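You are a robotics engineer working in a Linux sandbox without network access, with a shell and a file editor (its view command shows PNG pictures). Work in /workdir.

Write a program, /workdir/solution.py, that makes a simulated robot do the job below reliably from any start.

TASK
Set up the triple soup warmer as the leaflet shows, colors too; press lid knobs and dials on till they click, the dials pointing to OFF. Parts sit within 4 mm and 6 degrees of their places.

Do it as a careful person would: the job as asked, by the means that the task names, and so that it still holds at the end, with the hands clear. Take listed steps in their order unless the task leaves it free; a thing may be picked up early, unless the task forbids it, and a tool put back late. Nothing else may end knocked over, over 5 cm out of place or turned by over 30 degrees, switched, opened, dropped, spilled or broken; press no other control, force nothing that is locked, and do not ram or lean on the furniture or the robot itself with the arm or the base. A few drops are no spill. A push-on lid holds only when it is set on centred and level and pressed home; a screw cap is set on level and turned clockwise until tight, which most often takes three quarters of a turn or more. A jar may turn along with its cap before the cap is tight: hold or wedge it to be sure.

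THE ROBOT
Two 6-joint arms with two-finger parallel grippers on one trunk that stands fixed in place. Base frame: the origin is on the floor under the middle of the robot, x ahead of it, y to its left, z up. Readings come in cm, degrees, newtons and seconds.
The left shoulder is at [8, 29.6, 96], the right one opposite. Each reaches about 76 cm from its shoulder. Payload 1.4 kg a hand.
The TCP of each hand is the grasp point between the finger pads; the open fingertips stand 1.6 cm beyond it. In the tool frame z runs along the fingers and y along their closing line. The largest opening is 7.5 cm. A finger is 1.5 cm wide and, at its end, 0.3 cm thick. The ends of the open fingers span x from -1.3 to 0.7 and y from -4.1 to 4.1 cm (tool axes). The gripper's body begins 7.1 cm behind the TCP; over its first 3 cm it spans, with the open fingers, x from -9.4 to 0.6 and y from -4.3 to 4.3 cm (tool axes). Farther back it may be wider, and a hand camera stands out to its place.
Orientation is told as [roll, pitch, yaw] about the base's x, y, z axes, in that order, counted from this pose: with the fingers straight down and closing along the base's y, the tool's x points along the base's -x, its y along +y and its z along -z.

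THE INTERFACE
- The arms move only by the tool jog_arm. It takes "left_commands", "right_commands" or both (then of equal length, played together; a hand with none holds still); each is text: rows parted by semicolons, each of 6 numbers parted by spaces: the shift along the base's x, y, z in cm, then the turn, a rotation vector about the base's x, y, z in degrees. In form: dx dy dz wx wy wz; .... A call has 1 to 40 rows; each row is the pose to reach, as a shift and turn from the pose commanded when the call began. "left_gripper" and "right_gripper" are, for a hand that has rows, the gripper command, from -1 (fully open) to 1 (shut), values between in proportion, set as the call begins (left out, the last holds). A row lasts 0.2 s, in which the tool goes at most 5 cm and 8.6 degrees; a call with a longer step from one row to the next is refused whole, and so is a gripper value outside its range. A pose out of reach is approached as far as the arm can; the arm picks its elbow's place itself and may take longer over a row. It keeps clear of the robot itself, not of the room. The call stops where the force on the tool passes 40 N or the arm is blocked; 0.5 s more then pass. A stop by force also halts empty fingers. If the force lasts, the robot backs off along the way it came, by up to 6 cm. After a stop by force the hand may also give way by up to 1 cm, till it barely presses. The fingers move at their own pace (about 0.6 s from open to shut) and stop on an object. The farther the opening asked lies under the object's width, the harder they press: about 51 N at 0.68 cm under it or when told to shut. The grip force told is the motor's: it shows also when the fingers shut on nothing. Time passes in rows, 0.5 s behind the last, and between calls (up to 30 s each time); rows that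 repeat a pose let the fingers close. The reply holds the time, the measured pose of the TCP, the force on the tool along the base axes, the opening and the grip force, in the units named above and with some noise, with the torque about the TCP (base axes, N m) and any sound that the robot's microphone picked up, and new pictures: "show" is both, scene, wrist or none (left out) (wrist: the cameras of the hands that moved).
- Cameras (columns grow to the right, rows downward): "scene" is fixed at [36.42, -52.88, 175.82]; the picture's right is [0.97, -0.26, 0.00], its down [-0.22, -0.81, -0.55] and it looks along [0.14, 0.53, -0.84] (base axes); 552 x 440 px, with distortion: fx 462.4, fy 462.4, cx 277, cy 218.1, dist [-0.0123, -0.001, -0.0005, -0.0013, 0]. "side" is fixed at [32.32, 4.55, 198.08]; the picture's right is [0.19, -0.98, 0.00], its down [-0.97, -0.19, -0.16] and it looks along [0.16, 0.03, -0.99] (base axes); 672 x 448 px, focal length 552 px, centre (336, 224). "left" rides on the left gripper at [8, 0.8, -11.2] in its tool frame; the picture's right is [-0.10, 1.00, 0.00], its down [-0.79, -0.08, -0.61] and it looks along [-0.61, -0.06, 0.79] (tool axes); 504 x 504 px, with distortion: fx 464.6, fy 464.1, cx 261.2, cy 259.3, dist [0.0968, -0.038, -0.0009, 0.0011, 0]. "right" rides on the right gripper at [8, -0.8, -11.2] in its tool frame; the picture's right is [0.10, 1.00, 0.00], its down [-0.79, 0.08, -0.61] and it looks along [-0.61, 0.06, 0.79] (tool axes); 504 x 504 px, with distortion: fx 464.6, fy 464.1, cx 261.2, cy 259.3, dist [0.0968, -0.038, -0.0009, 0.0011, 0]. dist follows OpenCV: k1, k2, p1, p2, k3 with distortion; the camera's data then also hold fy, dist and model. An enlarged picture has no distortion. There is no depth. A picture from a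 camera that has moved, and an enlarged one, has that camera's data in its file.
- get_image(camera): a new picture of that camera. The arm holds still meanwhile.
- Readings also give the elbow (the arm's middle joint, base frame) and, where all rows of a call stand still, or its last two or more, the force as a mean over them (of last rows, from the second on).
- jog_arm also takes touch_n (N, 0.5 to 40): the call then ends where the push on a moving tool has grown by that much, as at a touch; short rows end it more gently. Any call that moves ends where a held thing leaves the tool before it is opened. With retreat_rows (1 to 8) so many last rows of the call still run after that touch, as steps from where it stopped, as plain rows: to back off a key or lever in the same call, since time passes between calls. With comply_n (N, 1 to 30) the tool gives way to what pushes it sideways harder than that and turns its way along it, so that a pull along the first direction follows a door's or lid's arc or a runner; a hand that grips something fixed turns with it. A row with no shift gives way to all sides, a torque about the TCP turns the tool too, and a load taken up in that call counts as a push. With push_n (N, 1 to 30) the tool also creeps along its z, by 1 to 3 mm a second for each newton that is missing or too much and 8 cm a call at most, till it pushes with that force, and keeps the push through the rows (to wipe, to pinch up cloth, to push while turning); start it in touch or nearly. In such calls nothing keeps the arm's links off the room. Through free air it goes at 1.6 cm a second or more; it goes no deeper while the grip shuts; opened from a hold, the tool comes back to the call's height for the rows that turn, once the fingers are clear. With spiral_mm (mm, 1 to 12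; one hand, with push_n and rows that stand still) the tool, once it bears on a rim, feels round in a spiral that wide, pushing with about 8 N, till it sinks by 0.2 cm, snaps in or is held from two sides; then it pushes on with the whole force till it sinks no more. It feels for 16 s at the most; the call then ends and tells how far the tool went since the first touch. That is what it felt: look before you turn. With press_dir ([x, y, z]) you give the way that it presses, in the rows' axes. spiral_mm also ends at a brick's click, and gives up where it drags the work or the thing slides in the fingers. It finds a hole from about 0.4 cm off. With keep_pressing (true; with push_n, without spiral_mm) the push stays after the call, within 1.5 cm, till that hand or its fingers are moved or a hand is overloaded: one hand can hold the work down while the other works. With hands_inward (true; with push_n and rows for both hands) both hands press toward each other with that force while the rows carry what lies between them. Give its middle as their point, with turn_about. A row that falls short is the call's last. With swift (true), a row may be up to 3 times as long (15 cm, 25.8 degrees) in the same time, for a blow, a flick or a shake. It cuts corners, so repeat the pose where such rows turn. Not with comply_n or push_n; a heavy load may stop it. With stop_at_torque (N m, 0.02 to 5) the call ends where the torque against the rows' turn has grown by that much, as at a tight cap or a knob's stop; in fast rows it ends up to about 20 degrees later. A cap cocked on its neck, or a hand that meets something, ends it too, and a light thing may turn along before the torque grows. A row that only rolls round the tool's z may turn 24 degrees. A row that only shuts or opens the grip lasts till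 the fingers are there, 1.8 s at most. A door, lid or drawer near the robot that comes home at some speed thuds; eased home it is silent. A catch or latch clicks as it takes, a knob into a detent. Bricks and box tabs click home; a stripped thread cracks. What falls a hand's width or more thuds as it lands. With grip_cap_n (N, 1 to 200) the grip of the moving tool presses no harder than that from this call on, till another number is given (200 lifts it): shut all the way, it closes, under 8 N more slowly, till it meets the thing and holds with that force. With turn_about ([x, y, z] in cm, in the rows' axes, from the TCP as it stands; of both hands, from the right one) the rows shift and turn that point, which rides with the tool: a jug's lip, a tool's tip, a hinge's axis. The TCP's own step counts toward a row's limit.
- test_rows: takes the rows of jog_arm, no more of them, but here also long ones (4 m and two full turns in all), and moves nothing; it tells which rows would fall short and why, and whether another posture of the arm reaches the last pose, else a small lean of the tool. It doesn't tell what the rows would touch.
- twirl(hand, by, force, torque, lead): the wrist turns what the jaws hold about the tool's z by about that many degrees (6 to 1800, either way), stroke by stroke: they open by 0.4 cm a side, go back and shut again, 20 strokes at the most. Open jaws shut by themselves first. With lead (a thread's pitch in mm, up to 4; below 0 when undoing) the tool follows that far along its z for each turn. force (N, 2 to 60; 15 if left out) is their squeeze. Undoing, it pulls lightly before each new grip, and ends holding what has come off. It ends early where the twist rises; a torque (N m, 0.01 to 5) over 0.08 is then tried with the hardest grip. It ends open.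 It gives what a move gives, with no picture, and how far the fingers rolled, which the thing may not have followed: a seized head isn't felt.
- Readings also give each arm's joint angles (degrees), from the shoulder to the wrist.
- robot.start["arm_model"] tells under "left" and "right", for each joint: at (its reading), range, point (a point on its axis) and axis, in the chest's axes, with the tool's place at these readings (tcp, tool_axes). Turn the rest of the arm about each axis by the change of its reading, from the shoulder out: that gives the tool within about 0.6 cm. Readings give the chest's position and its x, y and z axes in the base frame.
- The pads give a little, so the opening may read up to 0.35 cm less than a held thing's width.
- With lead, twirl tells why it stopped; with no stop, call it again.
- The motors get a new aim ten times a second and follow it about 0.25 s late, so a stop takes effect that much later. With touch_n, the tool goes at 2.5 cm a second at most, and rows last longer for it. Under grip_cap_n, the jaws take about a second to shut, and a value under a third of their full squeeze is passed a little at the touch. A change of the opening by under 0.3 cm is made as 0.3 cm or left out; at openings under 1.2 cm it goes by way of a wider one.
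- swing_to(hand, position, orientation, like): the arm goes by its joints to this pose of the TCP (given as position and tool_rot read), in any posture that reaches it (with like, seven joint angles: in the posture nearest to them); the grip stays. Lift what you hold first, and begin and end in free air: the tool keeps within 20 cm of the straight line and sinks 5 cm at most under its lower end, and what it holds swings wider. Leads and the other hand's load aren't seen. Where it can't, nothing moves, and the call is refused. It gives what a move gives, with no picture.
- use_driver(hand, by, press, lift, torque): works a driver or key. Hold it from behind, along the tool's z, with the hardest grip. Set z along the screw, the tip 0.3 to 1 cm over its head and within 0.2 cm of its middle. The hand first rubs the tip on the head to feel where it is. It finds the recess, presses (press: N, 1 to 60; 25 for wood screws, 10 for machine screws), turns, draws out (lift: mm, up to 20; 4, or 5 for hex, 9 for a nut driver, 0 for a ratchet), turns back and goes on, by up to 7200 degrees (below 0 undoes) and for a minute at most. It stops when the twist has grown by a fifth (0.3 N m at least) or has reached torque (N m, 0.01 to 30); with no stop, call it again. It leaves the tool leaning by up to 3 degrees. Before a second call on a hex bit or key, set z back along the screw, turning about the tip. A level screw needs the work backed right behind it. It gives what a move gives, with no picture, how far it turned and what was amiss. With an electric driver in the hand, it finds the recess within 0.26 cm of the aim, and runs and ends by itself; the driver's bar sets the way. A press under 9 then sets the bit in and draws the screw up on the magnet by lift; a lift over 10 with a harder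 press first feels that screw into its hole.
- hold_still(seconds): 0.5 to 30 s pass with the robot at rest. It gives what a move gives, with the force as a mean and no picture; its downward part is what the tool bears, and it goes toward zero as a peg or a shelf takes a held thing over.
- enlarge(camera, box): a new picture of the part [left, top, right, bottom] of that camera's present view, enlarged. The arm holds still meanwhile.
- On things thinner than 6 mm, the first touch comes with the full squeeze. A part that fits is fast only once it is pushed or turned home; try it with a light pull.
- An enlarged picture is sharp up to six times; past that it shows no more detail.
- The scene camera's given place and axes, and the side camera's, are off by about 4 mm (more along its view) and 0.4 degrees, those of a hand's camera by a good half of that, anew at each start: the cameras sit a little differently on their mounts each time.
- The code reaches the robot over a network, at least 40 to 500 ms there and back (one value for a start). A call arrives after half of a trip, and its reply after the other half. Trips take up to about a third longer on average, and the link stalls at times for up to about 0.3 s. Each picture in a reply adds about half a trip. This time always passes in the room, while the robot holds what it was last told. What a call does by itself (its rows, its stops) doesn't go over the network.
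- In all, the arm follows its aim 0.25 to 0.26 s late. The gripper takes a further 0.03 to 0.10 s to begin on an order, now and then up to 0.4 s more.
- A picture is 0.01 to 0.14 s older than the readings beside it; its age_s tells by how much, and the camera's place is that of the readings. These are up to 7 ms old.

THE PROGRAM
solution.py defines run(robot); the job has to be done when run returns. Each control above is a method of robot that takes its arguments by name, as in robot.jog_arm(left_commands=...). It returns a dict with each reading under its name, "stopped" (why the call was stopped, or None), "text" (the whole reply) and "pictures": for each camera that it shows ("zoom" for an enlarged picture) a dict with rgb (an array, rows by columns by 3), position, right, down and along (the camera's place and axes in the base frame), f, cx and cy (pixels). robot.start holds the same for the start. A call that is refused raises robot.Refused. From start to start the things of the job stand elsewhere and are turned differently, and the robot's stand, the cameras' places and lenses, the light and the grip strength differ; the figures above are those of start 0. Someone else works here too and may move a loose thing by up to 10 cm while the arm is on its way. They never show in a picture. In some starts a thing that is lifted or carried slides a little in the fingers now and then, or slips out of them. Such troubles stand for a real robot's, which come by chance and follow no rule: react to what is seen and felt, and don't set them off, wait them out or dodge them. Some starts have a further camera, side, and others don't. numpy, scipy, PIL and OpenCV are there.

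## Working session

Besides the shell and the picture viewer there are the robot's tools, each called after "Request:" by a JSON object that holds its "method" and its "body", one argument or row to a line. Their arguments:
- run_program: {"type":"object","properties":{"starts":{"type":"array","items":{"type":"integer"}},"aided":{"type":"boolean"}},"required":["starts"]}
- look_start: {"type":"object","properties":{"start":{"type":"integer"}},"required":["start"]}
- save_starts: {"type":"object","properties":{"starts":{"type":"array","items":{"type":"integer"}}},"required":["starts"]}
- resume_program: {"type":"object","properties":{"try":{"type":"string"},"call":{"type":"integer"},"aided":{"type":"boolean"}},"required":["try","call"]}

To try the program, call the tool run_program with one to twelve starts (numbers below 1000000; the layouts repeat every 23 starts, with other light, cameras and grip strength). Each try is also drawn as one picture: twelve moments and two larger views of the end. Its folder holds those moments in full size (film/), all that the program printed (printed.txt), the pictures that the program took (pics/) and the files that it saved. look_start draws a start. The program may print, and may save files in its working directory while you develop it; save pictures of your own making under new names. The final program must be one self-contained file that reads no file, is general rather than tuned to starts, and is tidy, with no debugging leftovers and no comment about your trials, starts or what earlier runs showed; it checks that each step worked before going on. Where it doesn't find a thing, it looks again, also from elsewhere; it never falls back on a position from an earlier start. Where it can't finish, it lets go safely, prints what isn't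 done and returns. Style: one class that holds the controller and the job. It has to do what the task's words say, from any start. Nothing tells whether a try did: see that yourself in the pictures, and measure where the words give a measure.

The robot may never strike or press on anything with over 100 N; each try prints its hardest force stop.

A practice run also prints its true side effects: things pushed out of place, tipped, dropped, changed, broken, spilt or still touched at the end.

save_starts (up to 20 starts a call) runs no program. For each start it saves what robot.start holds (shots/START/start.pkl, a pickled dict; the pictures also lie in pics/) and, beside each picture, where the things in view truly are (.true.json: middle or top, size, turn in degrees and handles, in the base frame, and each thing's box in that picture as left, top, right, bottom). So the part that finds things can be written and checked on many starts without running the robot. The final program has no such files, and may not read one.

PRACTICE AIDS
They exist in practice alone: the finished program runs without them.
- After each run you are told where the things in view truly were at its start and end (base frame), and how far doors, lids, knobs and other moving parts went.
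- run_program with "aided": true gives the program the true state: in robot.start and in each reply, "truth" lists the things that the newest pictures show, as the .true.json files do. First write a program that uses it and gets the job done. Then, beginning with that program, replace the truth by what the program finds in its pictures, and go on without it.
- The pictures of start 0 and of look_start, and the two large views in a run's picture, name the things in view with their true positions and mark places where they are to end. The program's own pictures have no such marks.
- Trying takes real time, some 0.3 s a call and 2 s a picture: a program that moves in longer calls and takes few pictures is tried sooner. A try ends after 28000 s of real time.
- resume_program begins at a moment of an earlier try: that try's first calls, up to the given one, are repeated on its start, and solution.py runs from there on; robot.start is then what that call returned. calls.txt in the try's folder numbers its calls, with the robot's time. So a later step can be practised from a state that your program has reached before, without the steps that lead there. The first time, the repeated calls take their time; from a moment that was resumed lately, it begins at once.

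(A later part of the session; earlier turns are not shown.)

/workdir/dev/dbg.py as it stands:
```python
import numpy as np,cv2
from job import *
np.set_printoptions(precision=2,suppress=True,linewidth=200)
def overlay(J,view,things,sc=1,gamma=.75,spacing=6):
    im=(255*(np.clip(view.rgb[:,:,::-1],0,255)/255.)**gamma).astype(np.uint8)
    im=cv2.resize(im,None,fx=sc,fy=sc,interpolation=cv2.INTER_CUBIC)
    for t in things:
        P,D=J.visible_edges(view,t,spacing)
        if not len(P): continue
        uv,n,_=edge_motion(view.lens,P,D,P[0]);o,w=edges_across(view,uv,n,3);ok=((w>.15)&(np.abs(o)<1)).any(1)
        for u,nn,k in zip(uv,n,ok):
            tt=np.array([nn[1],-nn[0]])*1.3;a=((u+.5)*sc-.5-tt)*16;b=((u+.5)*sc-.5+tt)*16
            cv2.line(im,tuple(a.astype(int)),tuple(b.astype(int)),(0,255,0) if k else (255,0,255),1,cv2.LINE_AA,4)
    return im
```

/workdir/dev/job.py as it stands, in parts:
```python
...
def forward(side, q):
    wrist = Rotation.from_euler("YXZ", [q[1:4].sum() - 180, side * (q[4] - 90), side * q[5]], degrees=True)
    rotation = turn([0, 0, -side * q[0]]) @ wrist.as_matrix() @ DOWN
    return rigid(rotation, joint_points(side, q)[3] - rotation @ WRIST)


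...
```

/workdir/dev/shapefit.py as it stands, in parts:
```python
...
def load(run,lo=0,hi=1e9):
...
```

```bash
cd /workdir; grep -v "  see \|steer" runs/020*/printed.txt | cut -c1-170 | head -90; grep "  see \|steer" runs/020*/printed.txt | tail -12 | cut -c1-200; python3 - <<'E'
import sys,pickle,glob;sys.path.insert(0,'dev')
from dbg import *
for m in pickle.load(open(glob.glob('runs/020*/moves.pkl')[0],'rb'))[-8:]:
    print(m['n'],m['who'],'q0',m['q0'],'aim',m['aims'][-1],'q',m['q'],len(m['aims']),forward(m['side'],m['q'])[:3,3],m['F'])
E
```

```text
3 t8 board warmer True [64.24 18.49 74.00 | 0.0 0.0 0.7] wa75
3 t8 board crock tray True [58.01 56.61 74.00 | -0.0 0.0 1.2] cr72 cr67 cr78 cu81
3 t8 board lid tray True [56.97 -19.39 74.00 | 0.0 0.0 -0.1] li97 li95 li96 di68 di62
6 t14 board rack True [46.38 19.19 74.00 | -0.0 0.0 -0.8] wa88 li43! ra51 re66 re63 ma49 ma90 ma84
18 t28 CHECKPOINT dial real 42 cpu 9 09:39:51
18 t28 PICK dial [46.82 -13.43 74.80 | 0.0 -0.0 -37.6] left cost 2.9 tilt 32 az -54->-15 drop 0.1 to [54.65 28.55 79.7 ] final
26 t56   grip 0 -> 2.83
35 t74   lower from [-0.01 -0.01  1.34]
36 t75   lower True off [-0.06  0.04  0.08  0.   -0.02 -0.01] F [0.5 0.1 0.5]
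37 t77   push [ -0.  -0. -11.] 2 F [-1.7  0.3  9.7] off [-0.22  0.04 -0.03]
38 t78   push [ -0.  -0. -14.] 2 F [-0.3  0.2 13.2] off [-0.26  0.06 -0.08]
    TEXT 39 heard: snap
39 t79   push [ -0.  -0. -18.] 2 F [-1.2  0.4 17.7] off [-0.4   0.06 -0.25]
40 t81   push [-0. -0. -1.] 1 F [-1.   0.2 -0.8] off [-0.02  0.07 -0.02]
41 t82   grip 4.6 -> 4.62
43 t84 SEATED dial [-0.02 0.02 0.03 | -0.1 0.1 0.8]
43 t84 CHECKPOINT dial real 119 cpu 21 09:41:20
43 t84 PICK dial [46.93 -8.80 74.81 | -0.0 0.0 25.9] left cost 4.2 tilt 26 az -6->-31 drop 0.1 to [55.   15.   79.72] final
50 t102   grip 0 -> 2.87
58 t115   lower from [-0.08  0.09  1.37]
60 t118   push [-0. -0. -4.] 1 F [ 1.3 -0.3  1.9] off [-0.12 -0.01  0.  ]
60 t118   lower True off [-0.12 -0.01  0.    0.22  0.44 -0.01] F [ 1.3 -0.3  1.9]
61 t119   push [ -0.  -0. -11.] 2 F [-1.6  0.2 10.5] off [-0.21  0.04 -0.01]
62 t121   push [ -0.  -0. -14.] 2 F [ 0.1  0.2 12.1] off [-0.28  0.06 -0.11]
63 t122   push [ -0.  -0. -18.] 2 F [-0.1  0.3 16.4] off [-0.35  0.11 -0.15]
    TEXT 64 heard: snap
64 t123   push [ -0.  -0. -24.] 2 F [-0.8 -0.3 21.7] off [-0.58  0.2  -0.42]
65 t125   push [-0. -0. -1.] 1 F [-2.4  0.1  3.3] off [-0.02  0.03 -0.03]
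66 t126   grip 4.6 -> 4.56
68 t128 SEATED dial [-0.02 0.02 0.05 | 0.2 0.5 -0.7]
68 t128 CHECKPOINT dial real 188 cpu 28 09:42:36
68 t128 PICK dial [46.89 -18.41 74.81 | -0.0 -0.0 69.1] right cost 4.8 tilt 32 az 69->1 drop 0.1 to [55.05  1.24 79.7 ] final
76 t146   grip 0 -> 2.93
84 t162   lower from [-0.03 -0.08  1.49]
86 t164   push [-0. -0. -4.] 1 F [0.7 1.1 6.4] off [0.29 0.04 0.68]
87 t170   push [ 0.8  0.  -4. ] 21 F [-3.2 -2.1  4.5] off [0.28 0.02 0.64]
87 t170   lower False off [ 0.28  0.02  0.64  0.14 -0.61 -0.11] F [-3.2 -2.1  4.5]
90 t171   lower from [0.02 0.01 1.53]
92 t176   push [-0. -0. -4.] 1 F [1.3 1.  5.8] off [0.32 0.17 0.65]
93 t181   push [ 0.8  0.  -4. ] 21 F [-2.5 -0.7  3.5] off [0.3  0.15 0.62]
93 t181   lower False off [ 0.3   0.15  0.62  0.49 -0.6   0.08] F [-2.5 -0.7  3.5]
97 t185   lower from [0.06 0.08 1.32]
98 t186   lower True off [ 0.02  0.03  0.2   0.08 -0.11  0.11] F [0.1 0.  1.4]
99 t188   push [ -0.  -0. -11.] 2 F [ 1.4  2.  10.5] off [-0.11 -0.03 -0.29]
100 t189   push [ -0.  -0. -14.] 2 F [ 2.   1.6 14.7] off [-0.24 -0.07 -0.47]
101 t191   push [ -0.  -0. -18.] 2 F [ 0.8  0.5 14.5] off [-0.33 -0.11 -0.6 ]
    TEXT 102 heard: snap
    TEXT 102 stopped in row 4 (right hand): the arm was blocked; the commanded pose is now the measured one
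102 t193   push [ -0.  -0. -24.] 2 F [-0.1  0.6  3.4] off [ 0.06 -0.   -0.16]
103 t194   push [-0. -0. -1.] 1 F [-1.6  0.9 -0.2] off [ 0.04 -0.02 -0.18]
104 t195   grip 4.6 -> 4.64
107 t197 SEATED dial [-0.01 0.00 0.03 | 0.3 0.0 0.3]
107 t197 CHECKPOINT marker real 312 cpu 37 09:44:48
107 t197 PICK cream marker [45.85 1.28 74.80 | -0.1 0.0 -0.7] left cost 1.3 tilt 17 az -1->1 drop 0.1 to [54.62 34.81 81.21] final
118 t221   grip 0 -> 4.5
127 t238   lower from [-0.05  0.02  1.  ]
128 t239   lower True off [-0.01 -0.02  0.13  0.    0.12  0.04] F [-1.4 -0.4 -0.9]
128 t239   lower from [-0.01 -0.02  0.58]
129 t241   lower True off [0.05 0.02 0.11 0.28 0.16 0.04] F [-1.6  0.   0.9]
130 t242   grip 6.2 -> 6.19
133 t244 SEATED cream marker [0.02 0.08 -0.00 | 0.2 -0.6 -0.1]
133 t244 CHECKPOINT marker real 379 cpu 42 09:46:00
133 t244 PICK green marker [46.01 8.29 74.80 | -0.0 0.0 -1.2] left cost 1.5 tilt 23 az -1->1 drop 0.1 to [54.89  7.83 81.22] final
140 t258   grip 0 -> 4.48
149 t272   lower from [0.02 0.01 1.26]
151 t275   push [-0. -0. -4.] 1 F [ 1.1 -0.5  1.4] off [-0.06 -0.07 -0.27]
151 t275   lower True off [-0.06 -0.07 -0.27  0.03  0.24  0.02] F [ 1.1 -0.5  1.4]
151 t275   lower from [-0.06 -0.07  0.18]
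152 t276   lower True off [ 0.05 -0.04  0.09  0.13 -0.05 -0.13] F [ 1.5 -1.2 -0.9]
153 t277   grip 6.2 -> 6.19
156 t279 SEATED green marker [-0.01 0.05 -0.00 | -0.3 -0.0 -0.6]
156 t279 CHECKPOINT marker real 438 cpu 46 09:47:04
156 t279 PICK red marker [46.17 15.27 74.80 | -0.1 -0.0 -1.4] left cost 1.9 tilt 38 az -1->1 drop 0.1 to [54.59 21.33 81.15] final
163 t293   grip 0 -> 4.48
171 t306   lower from [-0.08 -0.01  0.91]
172 t308   lower True off [-0.05 -0.01 -0.16 -0.04 -0.    0.19] F [ 0.8 -0.9  0.9]
172 t308   lower from [-0.05 -0.01  0.29]
173 t309   lower True off [-0.05 -0.09  0.06  0.02  0.13  0.06] F [-0.6 -0.2  0.9]
174 t310   grip 6.2 -> 6.19
177 t312 SEATED red marker [-0.06 -0.03 0.01 | -0.2 -0.3 -0.5]
177 t312 CHECKPOINT rest real 495 cpu 50 09:48:04
177 t312 PICK rest [46.34 22.29 74.83 | -0.1 0.3 -1.1] left cost 1.5 tilt 53 az -1->1 drop 0.1 to [71.51 31.82 85.88] final
184 t326   grip 0 -> 4.16
195 t342   lower from [ 0.03 -0.07  0.78]
197 t345   push [-0. -0. -4.] 1 F [1.5 0.  4.2] off [ 0.35 -0.25  0.43]
198 t350   push [ 0.8  0.  -4. ] 21 F [0.9 0.5 4.9] off [ 0.42 -0.08  0.45]
198 t350   lower False off [ 0.42 -0.08  0.45  0.28 -0.66  0.3 ] F [0.9 0.5 4.9]
203 t354   lower from [ 0.02 -0.07  1.06]
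205 t357   push [-0. -0. -4.] 1 F [-0.9 -0.3  3.2] off [ 0.22 -0.08  0.43]
206 t363   push [ 0.8  0.  -4. ] 21 F [-3.3  0.6  3.2] off [ 0.25 -0.08  0.42]
254 t432   see left re46 | rest [7.15 -0.01 5.12 | 0.0 -0.5 2.4] sd[0.13 0.11 0.1 ]
255 t432   see right re66 ma87 wa92 re54 | rest [7.14 -0.03 5.03 | 0.2 -0.2 1.2] sd[0.08 0.08 0.04]
257 t439   see left wa70 re50 re87 ma83 ma82 di75 re45 | rest [-0.00 10.56 0.82 | 0.1 0.2 -0.2] sd[0.02 0.02 0.01]
258 t442   steer 1 [ 0.4  -0.06 -0.09  0.28  0.18 -0.24] -> [ 0.42  0.01  0.04  0.37  0.07 -0.01]
260 t444   see left wa62 ra71 re35! ma75 re66 ma85 re40! | rest [-0.01 10.55 0.82 | 0.1 0.2 -0.2] sd[0.02 0.02 0.01]
261 t444   see right ra52 wa79 cr93 di93 ma91 cr77 re66 | rest [-0.01 10.55 0.82 | 0.1 0.2 -0.2] sd[0.02 0.02 0.01]
263 t448   steer 2 [ 0.24 -0.03 -0.19 -0.12 -0.1  -0.33] -> [ 0.1   0.   -0.19 -0.19 -0.02 -0.14]
266 t452   see left wa74 re59 re49 ma78 ma80 cr72 re63 | rest [6.12 0.00 3.13 | 0.5 -115.2 -0.8] sd[0.11 0.04 0.05] inhand [6.12 0.00 3.13 | 0.5 -115.2 -0.8]
268 t461   see left re66 | rest [7.37 -13.63 9.25 | -0.2 -1.1 0.1] sd[0.17 0.15 0.15] inhand [6.12 -0.00 3.14 | 0.6 -115.5 -0.9]
269 t461   see right re52 wa88 re72 | rest [7.12 -13.43 9.19 | -0.1 -0.5 0.5] sd[0.11 0.1  0.05] inhand [6.13 0.01 3.10 | 0.3 -115.2 -0.7]
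271 t464   see left re69 | rest [7.53 -13.66 8.74 | -0.4 -0.7 -0.2] sd[0.14 0.12 0.09] inhand [6.14 0.00 3.10 | 0.4 -115.2 -0.7]
272 t464   see right re51 wa93 re18! | rest [7.53 -13.66 8.74 | -0.4 -0.7 -0.2] sd[0.14 0.12 0.09] inhand [6.14 0.00 3.10 | 0.4 -115.2 -0.7]
265 rise q0 [  1.22  26.   150.27 -58.87  90.53   0.79] aim [  1.56  12.61 149.93 -47.31  90.37   0.79] q [  1.17  13.92 150.09 -47.21  90.4    0.71] 7 [46.33 29.24 84.96] [-0.3  0.  -1.8]
267 travel q0 [  1.23  13.96 150.03 -47.24  90.48   0.78] aim [ 26.21  73.23  29.21  16.45 115.68  13.37] q [ 25.73  75.03  24.91  19.4  115.3   13.36] 37 [72.21  4.96 89.56] [-2.   0.3  1. ]
270 move_straight q0 [ 25.75  75.4   24.2   19.66 115.3   13.36] aim [ 25.47  77.16  23.6   18.75 113.87  12.72] q [ 25.37  78.3   19.14  21.08 114.28  13.03] 4 [72.75  4.91 89.4 ] [-3.2  1.1  0.5]
273 steer q0 [ 25.36  79.96  16.09  22.93 114.21  13.04] aim [ 25.31  79.92  23.74  22.14 113.53  14.03] q [ 25.36  82.32  16.6   23.19 114.26  13.46] 5 [72.23  5.14 85.82] [ 0.8 -1.5  2.4]
274 steer q0 [ 25.36  82.32  16.6   23.19 114.26  13.46] aim [ 26.35  78.54  24.24  22.23 115.83  12.31] q [ 25.88  80.5   18.12  21.29 115.37  12.99] 4 [72.45  4.69 87.5 ] [1.3 0.2 1.9]
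275 rise q0 [ 25.88  80.5   18.12  21.29 115.37  12.99] aim [ 26.24  75.38  20.83  19.84 115.54  12.81] q [ 25.85  77.82  13.76  22.75 115.54  13.  ] 6 [73.09  4.47 93.59] [0. 1. 1.]
276 travel q0 [ 25.85  77.82  13.76  22.75 115.54  13.  ] aim [  2.12  12.62 151.96 -47.31  91.92   0.8 ] q [ 19.64  75.47  17.78  36.73 110.12  10.99] 35 [71.18 11.98 88.95] [-1.6 -0.1  5.7]
277 move_straight q0 [ 19.64  75.47  17.78  36.73 110.12  10.99] aim [ 20.21  70.14  29.09  29.02 110.66  11.49] q [ 19.92  75.67  19.59  36.74 110.42  10.95] 7 [70.64 11.91 87.47] [-12.    4.    7.2]
```

View /workdir/runs/020_start2/film.png

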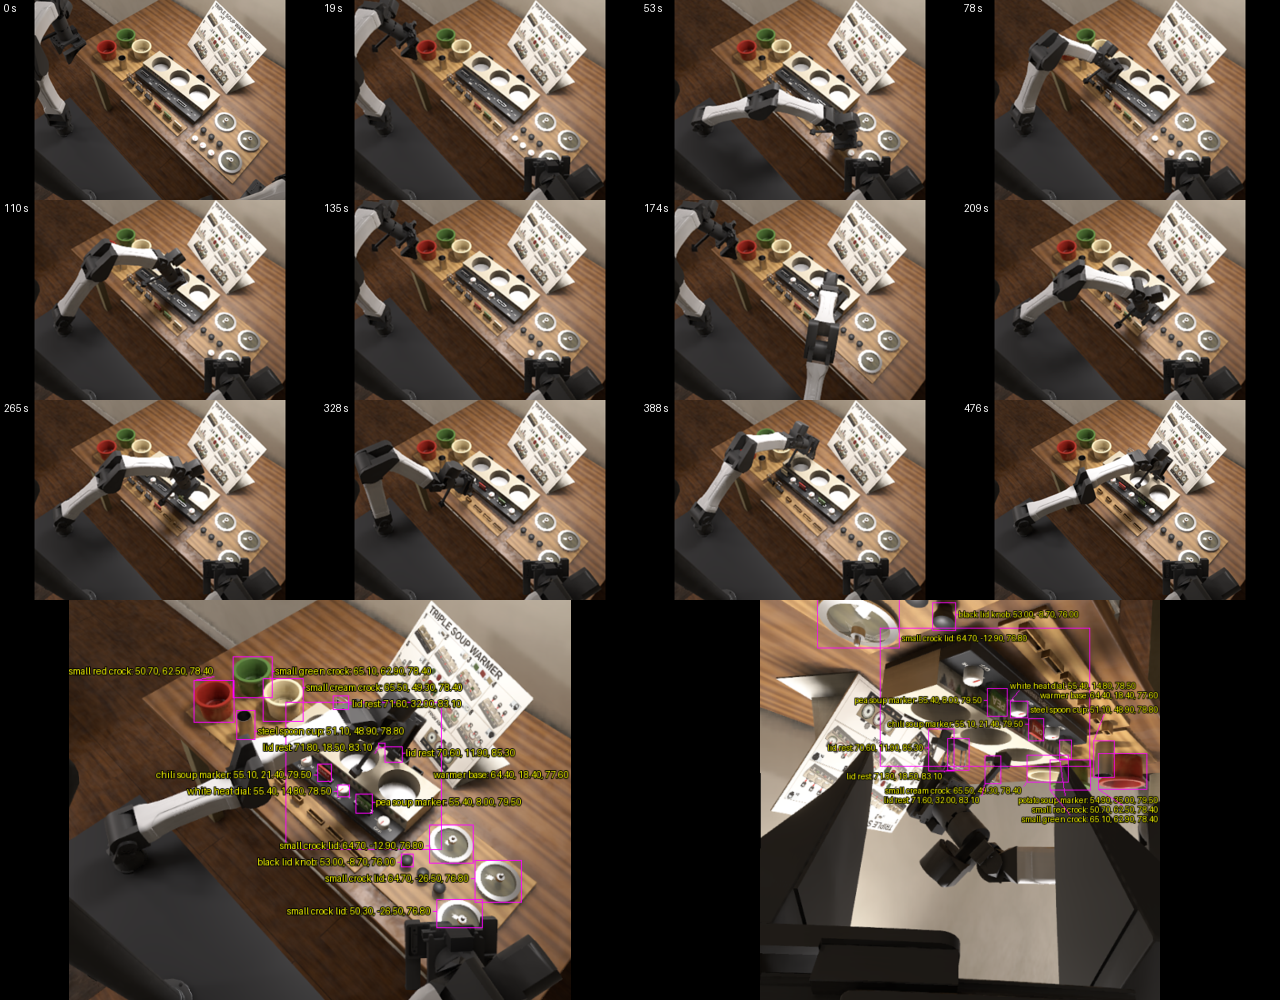

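```bash
cd /workdir && ls && wc -l src/*.py dev/*.py
```

```text
dev
pics
runs
shots
solution.py
src
src_v1
start0
v
   246 src/a_geometry.py
   162 src/b_kit.py
   247 src/c_helpers.py
   306 src/d_estimate.py
   170 src/e_motion.py
   460 src/f_job.py
    34 dev/arm2.py
     5 dev/build.py
    22 dev/cam.py
    31 dev/ctl.py
    14 dev/dbg.py
    83 dev/devrun.py
     6 dev/ed.py
    16 dev/err1.py
   166 dev/fit.py
    34 dev/geo_base.py
    64 dev/geo_parts.py
  1591 dev/job.py
    37 dev/kin.py
    20 dev/mont.py
    21 dev/ortho.py
    18 dev/osheet.py
    16 dev/plot.py
    19 dev/reach.py
    62 dev/shapefit.py
    19 dev/sheet.py
    17 dev/t_boards.py
    10 dev/t_c2.py
    12 dev/t_collect.py
    19 dev/t_crop.py
    27 dev/t_err.py
    44 dev/t_fingers.py
     6 dev/t_moves.py
    53 dev/t_plan.py
    41 dev/t_replay.py
    21 dev/t_s2.py
    13 dev/t_s3.py
    19 dev/t_shapes.py
  4151 total
```

```bash
cd /workdir && cat src/a_geometry.py src/b_kit.py
```

```text
"""Set up the triple soup warmer with two soft arms.

Every thing, camera and hand is a frame in one Kalman filter. Pictures correct the
frames by matching edge models, so the hands' pose errors are learnt on the way.
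Each part is then looked at, gripped, measured in the hand, aligned over its seat,
set down or pressed home, and checked. Units are cm, degrees and newtons.
"""
from types import SimpleNamespace as Record

import cv2
import numpy as np
from scipy.optimize import linear_sum_assignment
from scipy.spatial import ConvexHull
from scipy.spatial.transform import Rotation

# ---------------------------------------------------------------- rigid motions

DOWN = np.diag([-1.0, 1.0, -1.0])
UP = np.array([0.0, 0.0, 1.0])


def turn(vector):
    return Rotation.from_rotvec(vector, degrees=True).as_matrix()


def turn_vector(matrix):
    return Rotation.from_matrix(matrix).as_rotvec(degrees=True)


def rigid(rotation=np.eye(3), position=(0, 0, 0)):
    pose = np.eye(4)
    pose[:3, :3], pose[:3, 3] = rotation, position
    return pose


def at(x=0.0, y=0.0, z=0.0, yaw=0.0):
    return rigid(turn([0, 0, yaw]), (x, y, z))


def inverse(pose):
    return rigid(pose[:3, :3].T, -pose[:3, :3].T @ pose[:3, 3])


def carry(pose, points):
    return np.asarray(points, float) @ pose[:3, :3].T + pose[:3, 3]


def screw(twist, pivot=np.zeros(3)):
    """The motion that turns about the pivot by twist[3:] and shifts it by twist[:3]."""
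    rotation = turn(twist[3:])
    return rigid(rotation, pivot + twist[:3] - rotation @ pivot)


def between(start, end):
    """The twist about the start's origin that leads from one pose to the other."""
    return np.r_[end[:3, 3] - start[:3, 3], turn_vector(end[:3, :3] @ start[:3, :3].T)]


def lever(arm):
    """Maps a twist about some point to the same twist about that point plus arm."""
    matrix = np.eye(6)
    matrix[:3, 3:] = np.radians(np.cross(np.eye(3), arm)).T
    return matrix


def in_world(pose):
    """Maps a twist in a frame's own axes to one in world axes about the world's origin."""
    return lever(-pose[:3, 3]) @ np.kron(np.eye(2), pose[:3, :3])


def heading(pose):
    return np.degrees(np.arctan2(pose[1, 0] - pose[0, 1], pose[0, 0] + pose[1, 1]))


def lean(pose):
    return np.degrees(np.arccos(np.clip(pose[2, 2], -1, 1)))


def levelled(pose):
    return at(*pose[:3, 3], heading(pose))


def steadied(pose):
    return levelled(pose) if lean(pose) < 4 else pose


def wrap(angle, period=360):
    return (angle + period / 2) % period - period / 2


def unit(vectors):
    return vectors / (np.linalg.norm(vectors, axis=-1, keepdims=True) + 1e-12)


def pointing(azimuth, tilt):
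    """Tool axes with level jaws and the fingers tilted from straight down toward azimuth."""
    return turn([0, 0, azimuth]) @ turn([0, -tilt, 0]) @ DOWN


# ---------------------------------------------------------------- edge and solid models

SAMPLE_STEP = 0.08


def edge(centres, tangents, radius=0.0, slope=0.0):
    """Edge samples: sharp ones, or with a radius the two outlines of a round surface."""
    count = len(centres)
    rank = (np.arange(count) * 0.618034 + 0.3) % 1
    sides = (1, -1) if np.any(radius) else (1,)
    return np.vstack([np.c_[centres, unit(np.broadcast_to(tangents, (count, 3))),
                            np.broadcast_to(radius, count), np.full(count, slope),
                            np.full(count, side), rank] for side in sides])


def spread_along(length):
    count = max(2, int(length / SAMPLE_STEP))
    return (np.arange(count) + 1.0) / (count + 1)


def line(*corners, radius=0.0):
    corners = np.array(corners, float)
    return np.vstack([edge(a + np.outer(spread_along(np.linalg.norm(b - a)), b - a), b - a, radius)
                      for a, b in zip(corners, corners[1:])])


def ring(radius, z, x=0.0, y=0.0):
    angle = 2 * np.pi * spread_along(2 * np.pi * radius)
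    cos, sin = np.cos(angle), np.sin(angle)
    return edge(np.c_[x + radius * cos, y + radius * sin, z + 0 * cos], np.c_[-sin, cos, 0 * cos])


def flank(low, high, x=0.0, y=0.0):
    """The outlines of an upright cone between two (radius, z) rings."""
    (r0, z0), (r1, z1) = low, high
    length = np.hypot(r1 - r0, z1 - z0)
    share, slope = spread_along(length), (r0 - r1) / length
    radius = (r0 + share * (r1 - r0)) * length / (z1 - z0)
    z = z0 + share * (z1 - z0) - slope * radius
    return edge(np.c_[x + 0 * z, y + 0 * z, z], UP, radius, slope)


def rim(half_x, half_y, z, x=0.0, y=0.0):
    signs = ((-1, -1), (1, -1), (1, 1), (-1, 1), (-1, -1))
    return line(*[(x + i * half_x, y + j * half_y, z) for i, j in signs])


def posts(half_x, half_y, z0, z1, x=0.0, y=0.0):
    return np.vstack([line((x + i * half_x, y + j * half_y, z0), (x + i * half_x, y + j * half_y, z1))
                      for i in (-1, 1) for j in (-1, 1)])


def block(half_x, half_y, z0, z1, x=0.0, y=0.0):
    return np.array([(x + i * half_x, y + j * half_y, z) for i in (-1, 1) for j in (-1, 1) for z in (z0, z1)])


def drum(*profile, x=0.0, y=0.0, sides=16):
    angle = np.arange(sides) * 2 * np.pi / sides
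    return np.vstack([np.c_[x + r * np.cos(angle), y + r * np.sin(angle), z + 0 * angle] for r, z in profile])


def beam(start, end, radius):
    corners = np.vstack([np.eye(3), -np.eye(3), unit(block(1, 1, -1, 1))]) * radius
    return np.vstack([start + corners, end + corners])


def solid(corners):
    """A convex solid as its planes, with a ball round it."""
    planes = np.unique(ConvexHull(corners).equations.round(5), axis=0)
    centre = corners.mean(0)
    return Record(planes=planes, centre=centre, size=np.linalg.norm(corners - centre, axis=1).max())


def skin(corners, step):
    """Points on the surface of a convex solid, about one step apart."""
    points = []
    for triangle in corners[ConvexHull(corners).simplices]:
        n = int(np.linalg.norm(triangle - np.roll(triangle, 1, 0), axis=1).max() / step) + 1
        points += [np.dot((i, j, n - i - j), triangle) / n for i in range(n + 1) for j in range(n + 1 - i)]
    points = np.vstack([corners, points])
    return points[np.unique(np.round(points / step), axis=0, return_index=True)[1]]


def shape(edges, bodies, open_bodies=(), step=1.0):
    """A thing's edges, the solids that hide what lies behind it, and those and the points that can collide."""
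    solids = [solid(body) for body in bodies]
    return Record(edges=np.vstack(edges), solids=solids, bulk=solids + [solid(body) for body in open_bodies],
                  cloud=np.vstack([skin(body, step) for body in [*bodies, *open_bodies]]))


def placed(solids, pose):
    back = inverse(pose)
    return [Record(planes=s.planes @ back, centre=carry(pose, s.centre), size=s.size) for s in solids]


def gaps(solids, poses, cloud, enough=3.0):
    """The least distance of a cloud of points from each solid (rows) at each of its poses (columns)."""
    points = (cloud @ poses[:, :3, :3].transpose(0, 2, 1) + poses[:, None, :3, 3]).reshape(-1, 3)
    squares, least = (points ** 2).sum(1), np.full((len(solids), len(poses)), enough)
    for row, s in zip(least, solids):
        near = np.flatnonzero(squares - 2 * points @ s.centre < (s.size + enough) ** 2 - s.centre @ s.centre)
        np.minimum.at(row, near // len(cloud), (points[near] @ s.planes[:, :3].T + s.planes[:, 3]).max(1))
    return least


def hidden(solids, points, eye):
    """Which points lie behind a solid as seen from the eye."""
    rays = eye - points
    directions = unit(rays)
    covered = np.zeros(len(points), bool)
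    for s in solids:
        offset = s.centre - eye
        near = np.flatnonzero(~covered & (offset @ offset - (directions @ offset) ** 2 < s.size ** 2))
        if len(near):
            height = points[near] @ s.planes[:, :3].T + s.planes[:, 3] + 0.03
            rate = rays[near] @ s.planes[:, :3].T
            cross = -height / np.where(np.abs(rate) < 1e-9, 1e-9, rate)
            enter = np.where(rate <= -1e-9, cross, 0).max(1)
            leave = np.where(rate > -1e-9, cross, 1).min(1)
            covered[near] = np.maximum(enter, 0) < np.minimum(leave, 1)
    return covered


def heights(solids, points, floor):
    """The highest surface of the solids, or the floor, at each (x, y)."""
    highest = np.full(len(points), floor)
    for s in solids:
        rise = np.where(np.abs(s.planes[:, 2]) < 1e-6, 1e-6, s.planes[:, 2])
        z = -(points @ s.planes[:, :2].T + s.planes[:, 3]) / rise
        top = z[:, rise > 0].min(1)
        highest = np.where(top > z[:, rise < 0].max(1), np.maximum(highest, top), highest)
    return highest


def outline(edges, eye):
    """Where edge samples appear from the eye: points, their outward normals, and which exist."""
    centre, axis, radius, slope, side = edges[:, :3], edges[:, 3:6], edges[:, 6], edges[:, 7], edges[:, 8]
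    distance = np.linalg.norm(eye - centre, axis=1)
    sight = (eye - centre) / distance[:, None]
    across = unit(np.cross(axis, sight))
    toward = np.cross(across, axis)
    facing = (toward * sight).sum(1)
    a = (radius / distance - slope * (axis * sight).sum(1)) / np.maximum(facing, 1e-6)
    b = 1 - slope ** 2 - a ** 2
    normal = slope[:, None] * axis + a[:, None] * toward + (side * np.sqrt(np.abs(b)))[:, None] * across
    return centre + radius[:, None] * normal, normal, np.where(b > 0.05, facing, 0)


# ---------------------------------------------------------------- the kit, as measured

TABLE, TRAY, LEDGE, DECK = 74.0, 0.8, 3.6, 7.2
BAYS = (13.5, 0.0, -13.5)
SLOT, PIN, SOCKET, CUP_RING = (-9.5, 3.2), (-9.4, -3.4), (7.17, 0.0), (9.03, -6.77)


def warmer_shape():
    edges = [rim(6.5, 21.5, DECK), posts(6.5, 21.5, LEDGE, DECK),
             line((-6.6, -21.45, 3.57), (-12.2, -21.45, 3.57), (-12.2, 21.45, 3.57), (-6.6, 21.45, 3.57)),
             ring(2.55, 5.32, *CUP_RING), ring(2.28, 5.32, *CUP_RING), ring(2.55, 2.03, *CUP_RING),
             flank((2.55, 2.03), (2.55, 5.32), *CUP_RING)]
    bodies = [block(6.5, 21.5, 0, DECK), block(2.9, 21.5, 0, LEDGE, -9.4),
              drum((2.55, 2.03), (2.55, 5.32), x=CUP_RING[0], y=CUP_RING[1])]
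    for y in BAYS:
        slot, pin, socket = ((px, py + y) for px, py in (SLOT, PIN, SOCKET))
        edges += [ring(5.215, DECK, 0, y), flank((0.29, LEDGE), (0.29, 4.68), *pin),
                  rim(0.68, 2.67, 4.72, *slot), rim(0.455, 2.46, 4.72, *slot), posts(0.68, 2.67, LEDGE, 4.72, *slot),
                  rim(0.64, 1.555, 7.17, *socket), posts(0.64, 1.555, 4.5, 7.17, *socket)]
        bodies += [block(0.68, 2.67, LEDGE, 4.72, *slot), block(0.2, 0.2, LEDGE, 4.8, *pin),
                   block(0.64, 1.555, 4.5, 7.17, *socket)]
    return shape(edges, bodies, step=6)


def tray_shape(half_x, half_y, holders=()):
    edges, bodies = [rim(half_x - 0.06, half_y - 0.06, TRAY - 0.06)], [block(half_x, half_y, 0, TRAY)]
    for y, hx, hy, top in holders:
        edges += [rim(hx, hy, top, 0, y), posts(hx, hy, TRAY, top, 0, y)]
        bodies.append(block(hx, hy, TRAY, top, 0, y))
    return shape(edges, bodies, step=6)


def dial_shape():
    return shape([ring(1.365, 1.8), ring(1.495, 0), flank((1.495, 0.05), (1.495, 1.6))],
                 [drum((1.495, 0), (1.495, 1.6), (1.365, 1.8))])


def knob_shape():
    return shape([ring(1.405, 2.14), ring(0.88, 0), flank((0.86, 0), (0.98, 0.61)),
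                  flank((0.98, 0.61), (1.36, 1.29)), flank((1.36, 1.29), (1.405, 2.14))],
                 [drum((0.86, 0), (0.98, 0.61)), drum((0.98, 0.61), (1.36, 1.29), (1.405, 2.14), (0.6, 2.36))])


def marker_shape():
    return shape([rim(0.285, 2.285, 3.79), rim(0.285, 2.285, 0.01), posts(0.285, 2.285, 0, 3.8)],
                 [block(0.28, 2.29, 0, 3.8)])


def rest_shape():
    half = [(2.0, 3.6), (2.0, 6.9), (1.907, 7.3), (1.57, 7.76), (1.01, 7.93)]
    loop = half + [(-y, z) for y, z in half[::-1]]
    edges = [line(*[(x, y, z) for y, z in loop], radius=0.152) for x in (-0.657, 0.657)]
    edges += [rim(0.856, 2.36, 3.53), rim(0.856, 2.36, 2.29), posts(0.856, 2.36, 2.4, 3.4),
              rim(0.278, 1.185, 0), posts(0.278, 1.185, 0, 2.2)]
    return shape(edges, [block(0.856, 2.36, 2.29, 3.53), block(0.278, 1.185, 0, 2.29)],
                 [np.array([(x, 1.08 * y, z + 0.15) for y, z in loop for x in (-0.83, 0.83)])])


def cup_shape():
    return shape([ring(2.02, 7.95), ring(1.895, 7.98), ring(2.02, 0), flank((2.035, 0), (2.035, 8))],
                 [drum((2.03, 0), (2.03, 7.95))])


def crock_shape():
    return shape([ring(5.615, 7.16), ring(4.68, 7.16), ring(5.645, 6.3), ring(4.7, 0.33),
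                  flank((4.68, 0.5), (5.05, 6.3))],
                 [drum((4.63, 0), (5.0, 6.33), sides=24), drum((5.64, 6.33), (5.62, 7.17), sides=24)])


def lid_shape():
    return shape([ring(5.2, 0.975), ring(5.2, 0.73), ring(4.09, 1.08), ring(0.895, 2.83), ring(0.895, 1.85),
                  flank((0.895, 1.85), (0.895, 2.83)), flank((0.38, 2.83), (0.38, 3.85))],
                 [drum((5.2, 0.73), (5.2, 0.975), sides=24), drum((0.895, 1.85), (0.895, 2.83)),
                  block(0.25, 0.25, 2.83, 4)], [drum((4.4, 0), (4.1, 1.1), (1, 1.8))])


def finger_shape(side):
    """One finger, with its pad in the plane y = 0 and its back toward side."""
    back = [(x, side * y, z) for x, y, z in ((0.65, 0.32, 1.35), (0.73, 0.5, 0), (0.79, 0.61, -1),
                                             (0.84, 0.86, -2), (0.93, 1.41, -3.5))]
    front = [(x, side * 0.06, z) for x, z in ((-0.72, 1.35), (-1.91, 0), (-3.14, -2), (-4.1, -3.5))]
    sections = [[(near, 0, z), (near, side * thick, z), (far, 0, z), (far, side * thin, z)]
                for z, near, far, thick, thin in ((1.6, 0.65, -0.45, 0.28, 0.25), (0, 0.7, -1.88, 0.48, 0.35),
                                                  (-1.5, 0.8, -2.8, 0.7, 0.45), (-5.6, 1, -5.4, 2.4, 1))]
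    return shape([line(*back), line(*front)],
                 [np.vstack(sections[:3]), np.vstack(sections[2:]), block(5, 1.4, -7.1, -5.6, -4.4, side * 1.4)])


def camera_bodies(mount):
    return [carry(mount, block(1, 1, -1, 1)), beam(np.array([-2, 0, -12.3]), mount[:3, 3], 0.5)]


HAND_BODIES = [block(5, 4.3, -10.1, -6.2, -4.4), drum((3, -20), (3, -10), x=-4.4, sides=8)]
HAND_SOLIDS = [solid(body) for body in HAND_BODIES]
FINGERS = finger_shape(1), finger_shape(-1)
SHAPES = dict(warmer=warmer_shape(), tray=tray_shape(14, 13.5),
              rack=tray_shape(3.5, 21, [(y, 0.52, 2.69, 1.95) for y in (-3.5, -10.5, -17.5)]
                              + [(y, 0.66, 1.52, 2.95) for y in (3.5, 10.5, 17.5)]),
              dial=dial_shape(), knob=knob_shape(), marker=marker_shape(), rest=rest_shape(),
              cup=cup_shape(), crock=crock_shape(), lid=lid_shape())

# The boards of the kit: their shape, the side of the warmer to search first, and the parts that they bring.
BOARDS = {
    "warmer": ("warmer", None, []),
    "crock tray": ("tray", (-6, 40), [("crock", 7.2, -6.8), ("crock", -7.2, 6.8), ("crock", 7.2, 6.8),
                                      ("cup", -7.2, -6.8)]),
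    "lid tray": ("tray", (-6, -38), [("lid", -7.2, -6.8), ("lid", 7.2, 6.8), ("lid", 7.2, -6.8)]
                 + [(kind, x, 11 - 4.8 * i) for kind, x in (("dial", -10.5), ("knob", -4.5)) for i in range(3)]),
    "rack": ("rack", (-18, 0), [("rest", 0, y) for y in (17.5, 10.5, 3.5)]
             + [("marker", 0, y) for y in (-3.5, -10.5, -17.5)]),
}

# The leaflet's steps in their order, each with its seats from left to right, and the colours in that order.
LEAFLET = {
    "dial": [(PIN[0], PIN[1] + y, LEDGE) for y in BAYS],
    "marker": [(SLOT[0], SLOT[1] + y, LEDGE) for y in BAYS],
    "rest": [(SOCKET[0], y, 5.0) for y in BAYS],
    "cup": [(*CUP_RING, 2.5)],
    "crock": [(0, y, 1.6) for y in BAYS],
    "lid": [(0, 0, 6.44)] * 3,
    "knob": [(0, 0, 2.83)] * 3,
}
STACKED_ON = {"lid": "crock", "knob": "lid"}
SIDES, COLOURS = ("left", "middle", "right"), ("cream", "red", "green")
MOST_TRIES = 8
COLOURED = dict(marker=np.array([(x, y, z) for x, z in ((-0.3, 3.4), (0, 3.82), (0.3, 3.4)) for y in np.linspace(-1.9, 1.9, 12)]),
                crock=drum((5.15, 7.2), (5.68, 6.75)))

# The offsets at which a seat may lie from where it is believed to be, and which of them a try at each would catch.
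MISSES = np.mgrid[-0.6:0.61:0.05, -0.6:0.61:0.05].reshape(2, -1).T
CATCHES = np.linalg.norm(MISSES[:, None] - MISSES, axis=2) < 0.17


def handling(width, opening, tips, entry, play=0.1, drops=(0.1,), ahead=0.0, walls=(0,), weight=0.1, symmetry=0,
             flat=False, press=False, falls=(90, 180)):
    """How a kind of part is handled.

    width, opening: between the pads, holding and coming down; tips: height of the fingertips on the part;
    ahead, walls: the pads' place ahead of and beside its axis; entry, play: the depth of its seat and how well it
    must be lined up; drops: heights to let go at; symmetry: the turn after which it looks the same (0 if round);
    flat: it is gripped square and can't stand alone; falls: how far it is tipped when it has fallen.
    """
    return Record(**locals())


HANDLING = dict(
    dial=handling(3.0, 4.6, 0.4, 1.25, symmetry=360, press=True),
    marker=handling(4.6, 6.2, 1.9, 1.15, symmetry=360, flat=True, falls=(90,)),
    rest=handling(4.3, 6.0, 5.4, 2.17, drops=(0.1, 0.6, 1.1), ahead=0.45, symmetry=180, flat=True, falls=(90,)),
    cup=handling(4.07, 5.3, 6.3, 2.8, 0.13, (0.2, 0.9, 1.4, 1.9), weight=0.5),
    crock=handling(1.15, 2.6, 5.9, 5.6, 0.2, (0.15,), walls=(-5.15, 5.15), weight=2.5, falls=(81, 180)),
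    lid=handling(1.8, 3.8, 1.95, 0.75, 0.14, weight=0.8, falls=(148,)),
    knob=handling(2.8, 4.4, 0.7, 1.2, press=True, falls=(80, 180)),
)

# Space to keep out of, and where the hands wait and look from, as position, then azimuth and tilt.
ROOM = [solid(block(45, 70, 50, TABLE, 81.5, 18)), solid(block(60, 10, 50, 150, 50, -62))]
LEAFLET_SPACE = solid(np.array([(x, y, z) for x, z in ((13, 0), (25, 35), (45, 35), (45, 0)) for y in (-30, 30)]))
PARKS = dict(left=((34, 42, 104), (-30, 38)), right=((31, -29, 104), (48, 45)))
OUTLOOKS = [("left", (44, 18, 98), (-10, 5)), ("right", (44, -16, 95), (15, 5)), ("left", (46, 50, 99), (25, 10)),
            ("left", (40, 28, 100), (0, 5)), ("left", (40, 6, 100), (-25, 5)), ("right", (42, -4, 98), (45, 15))]
```

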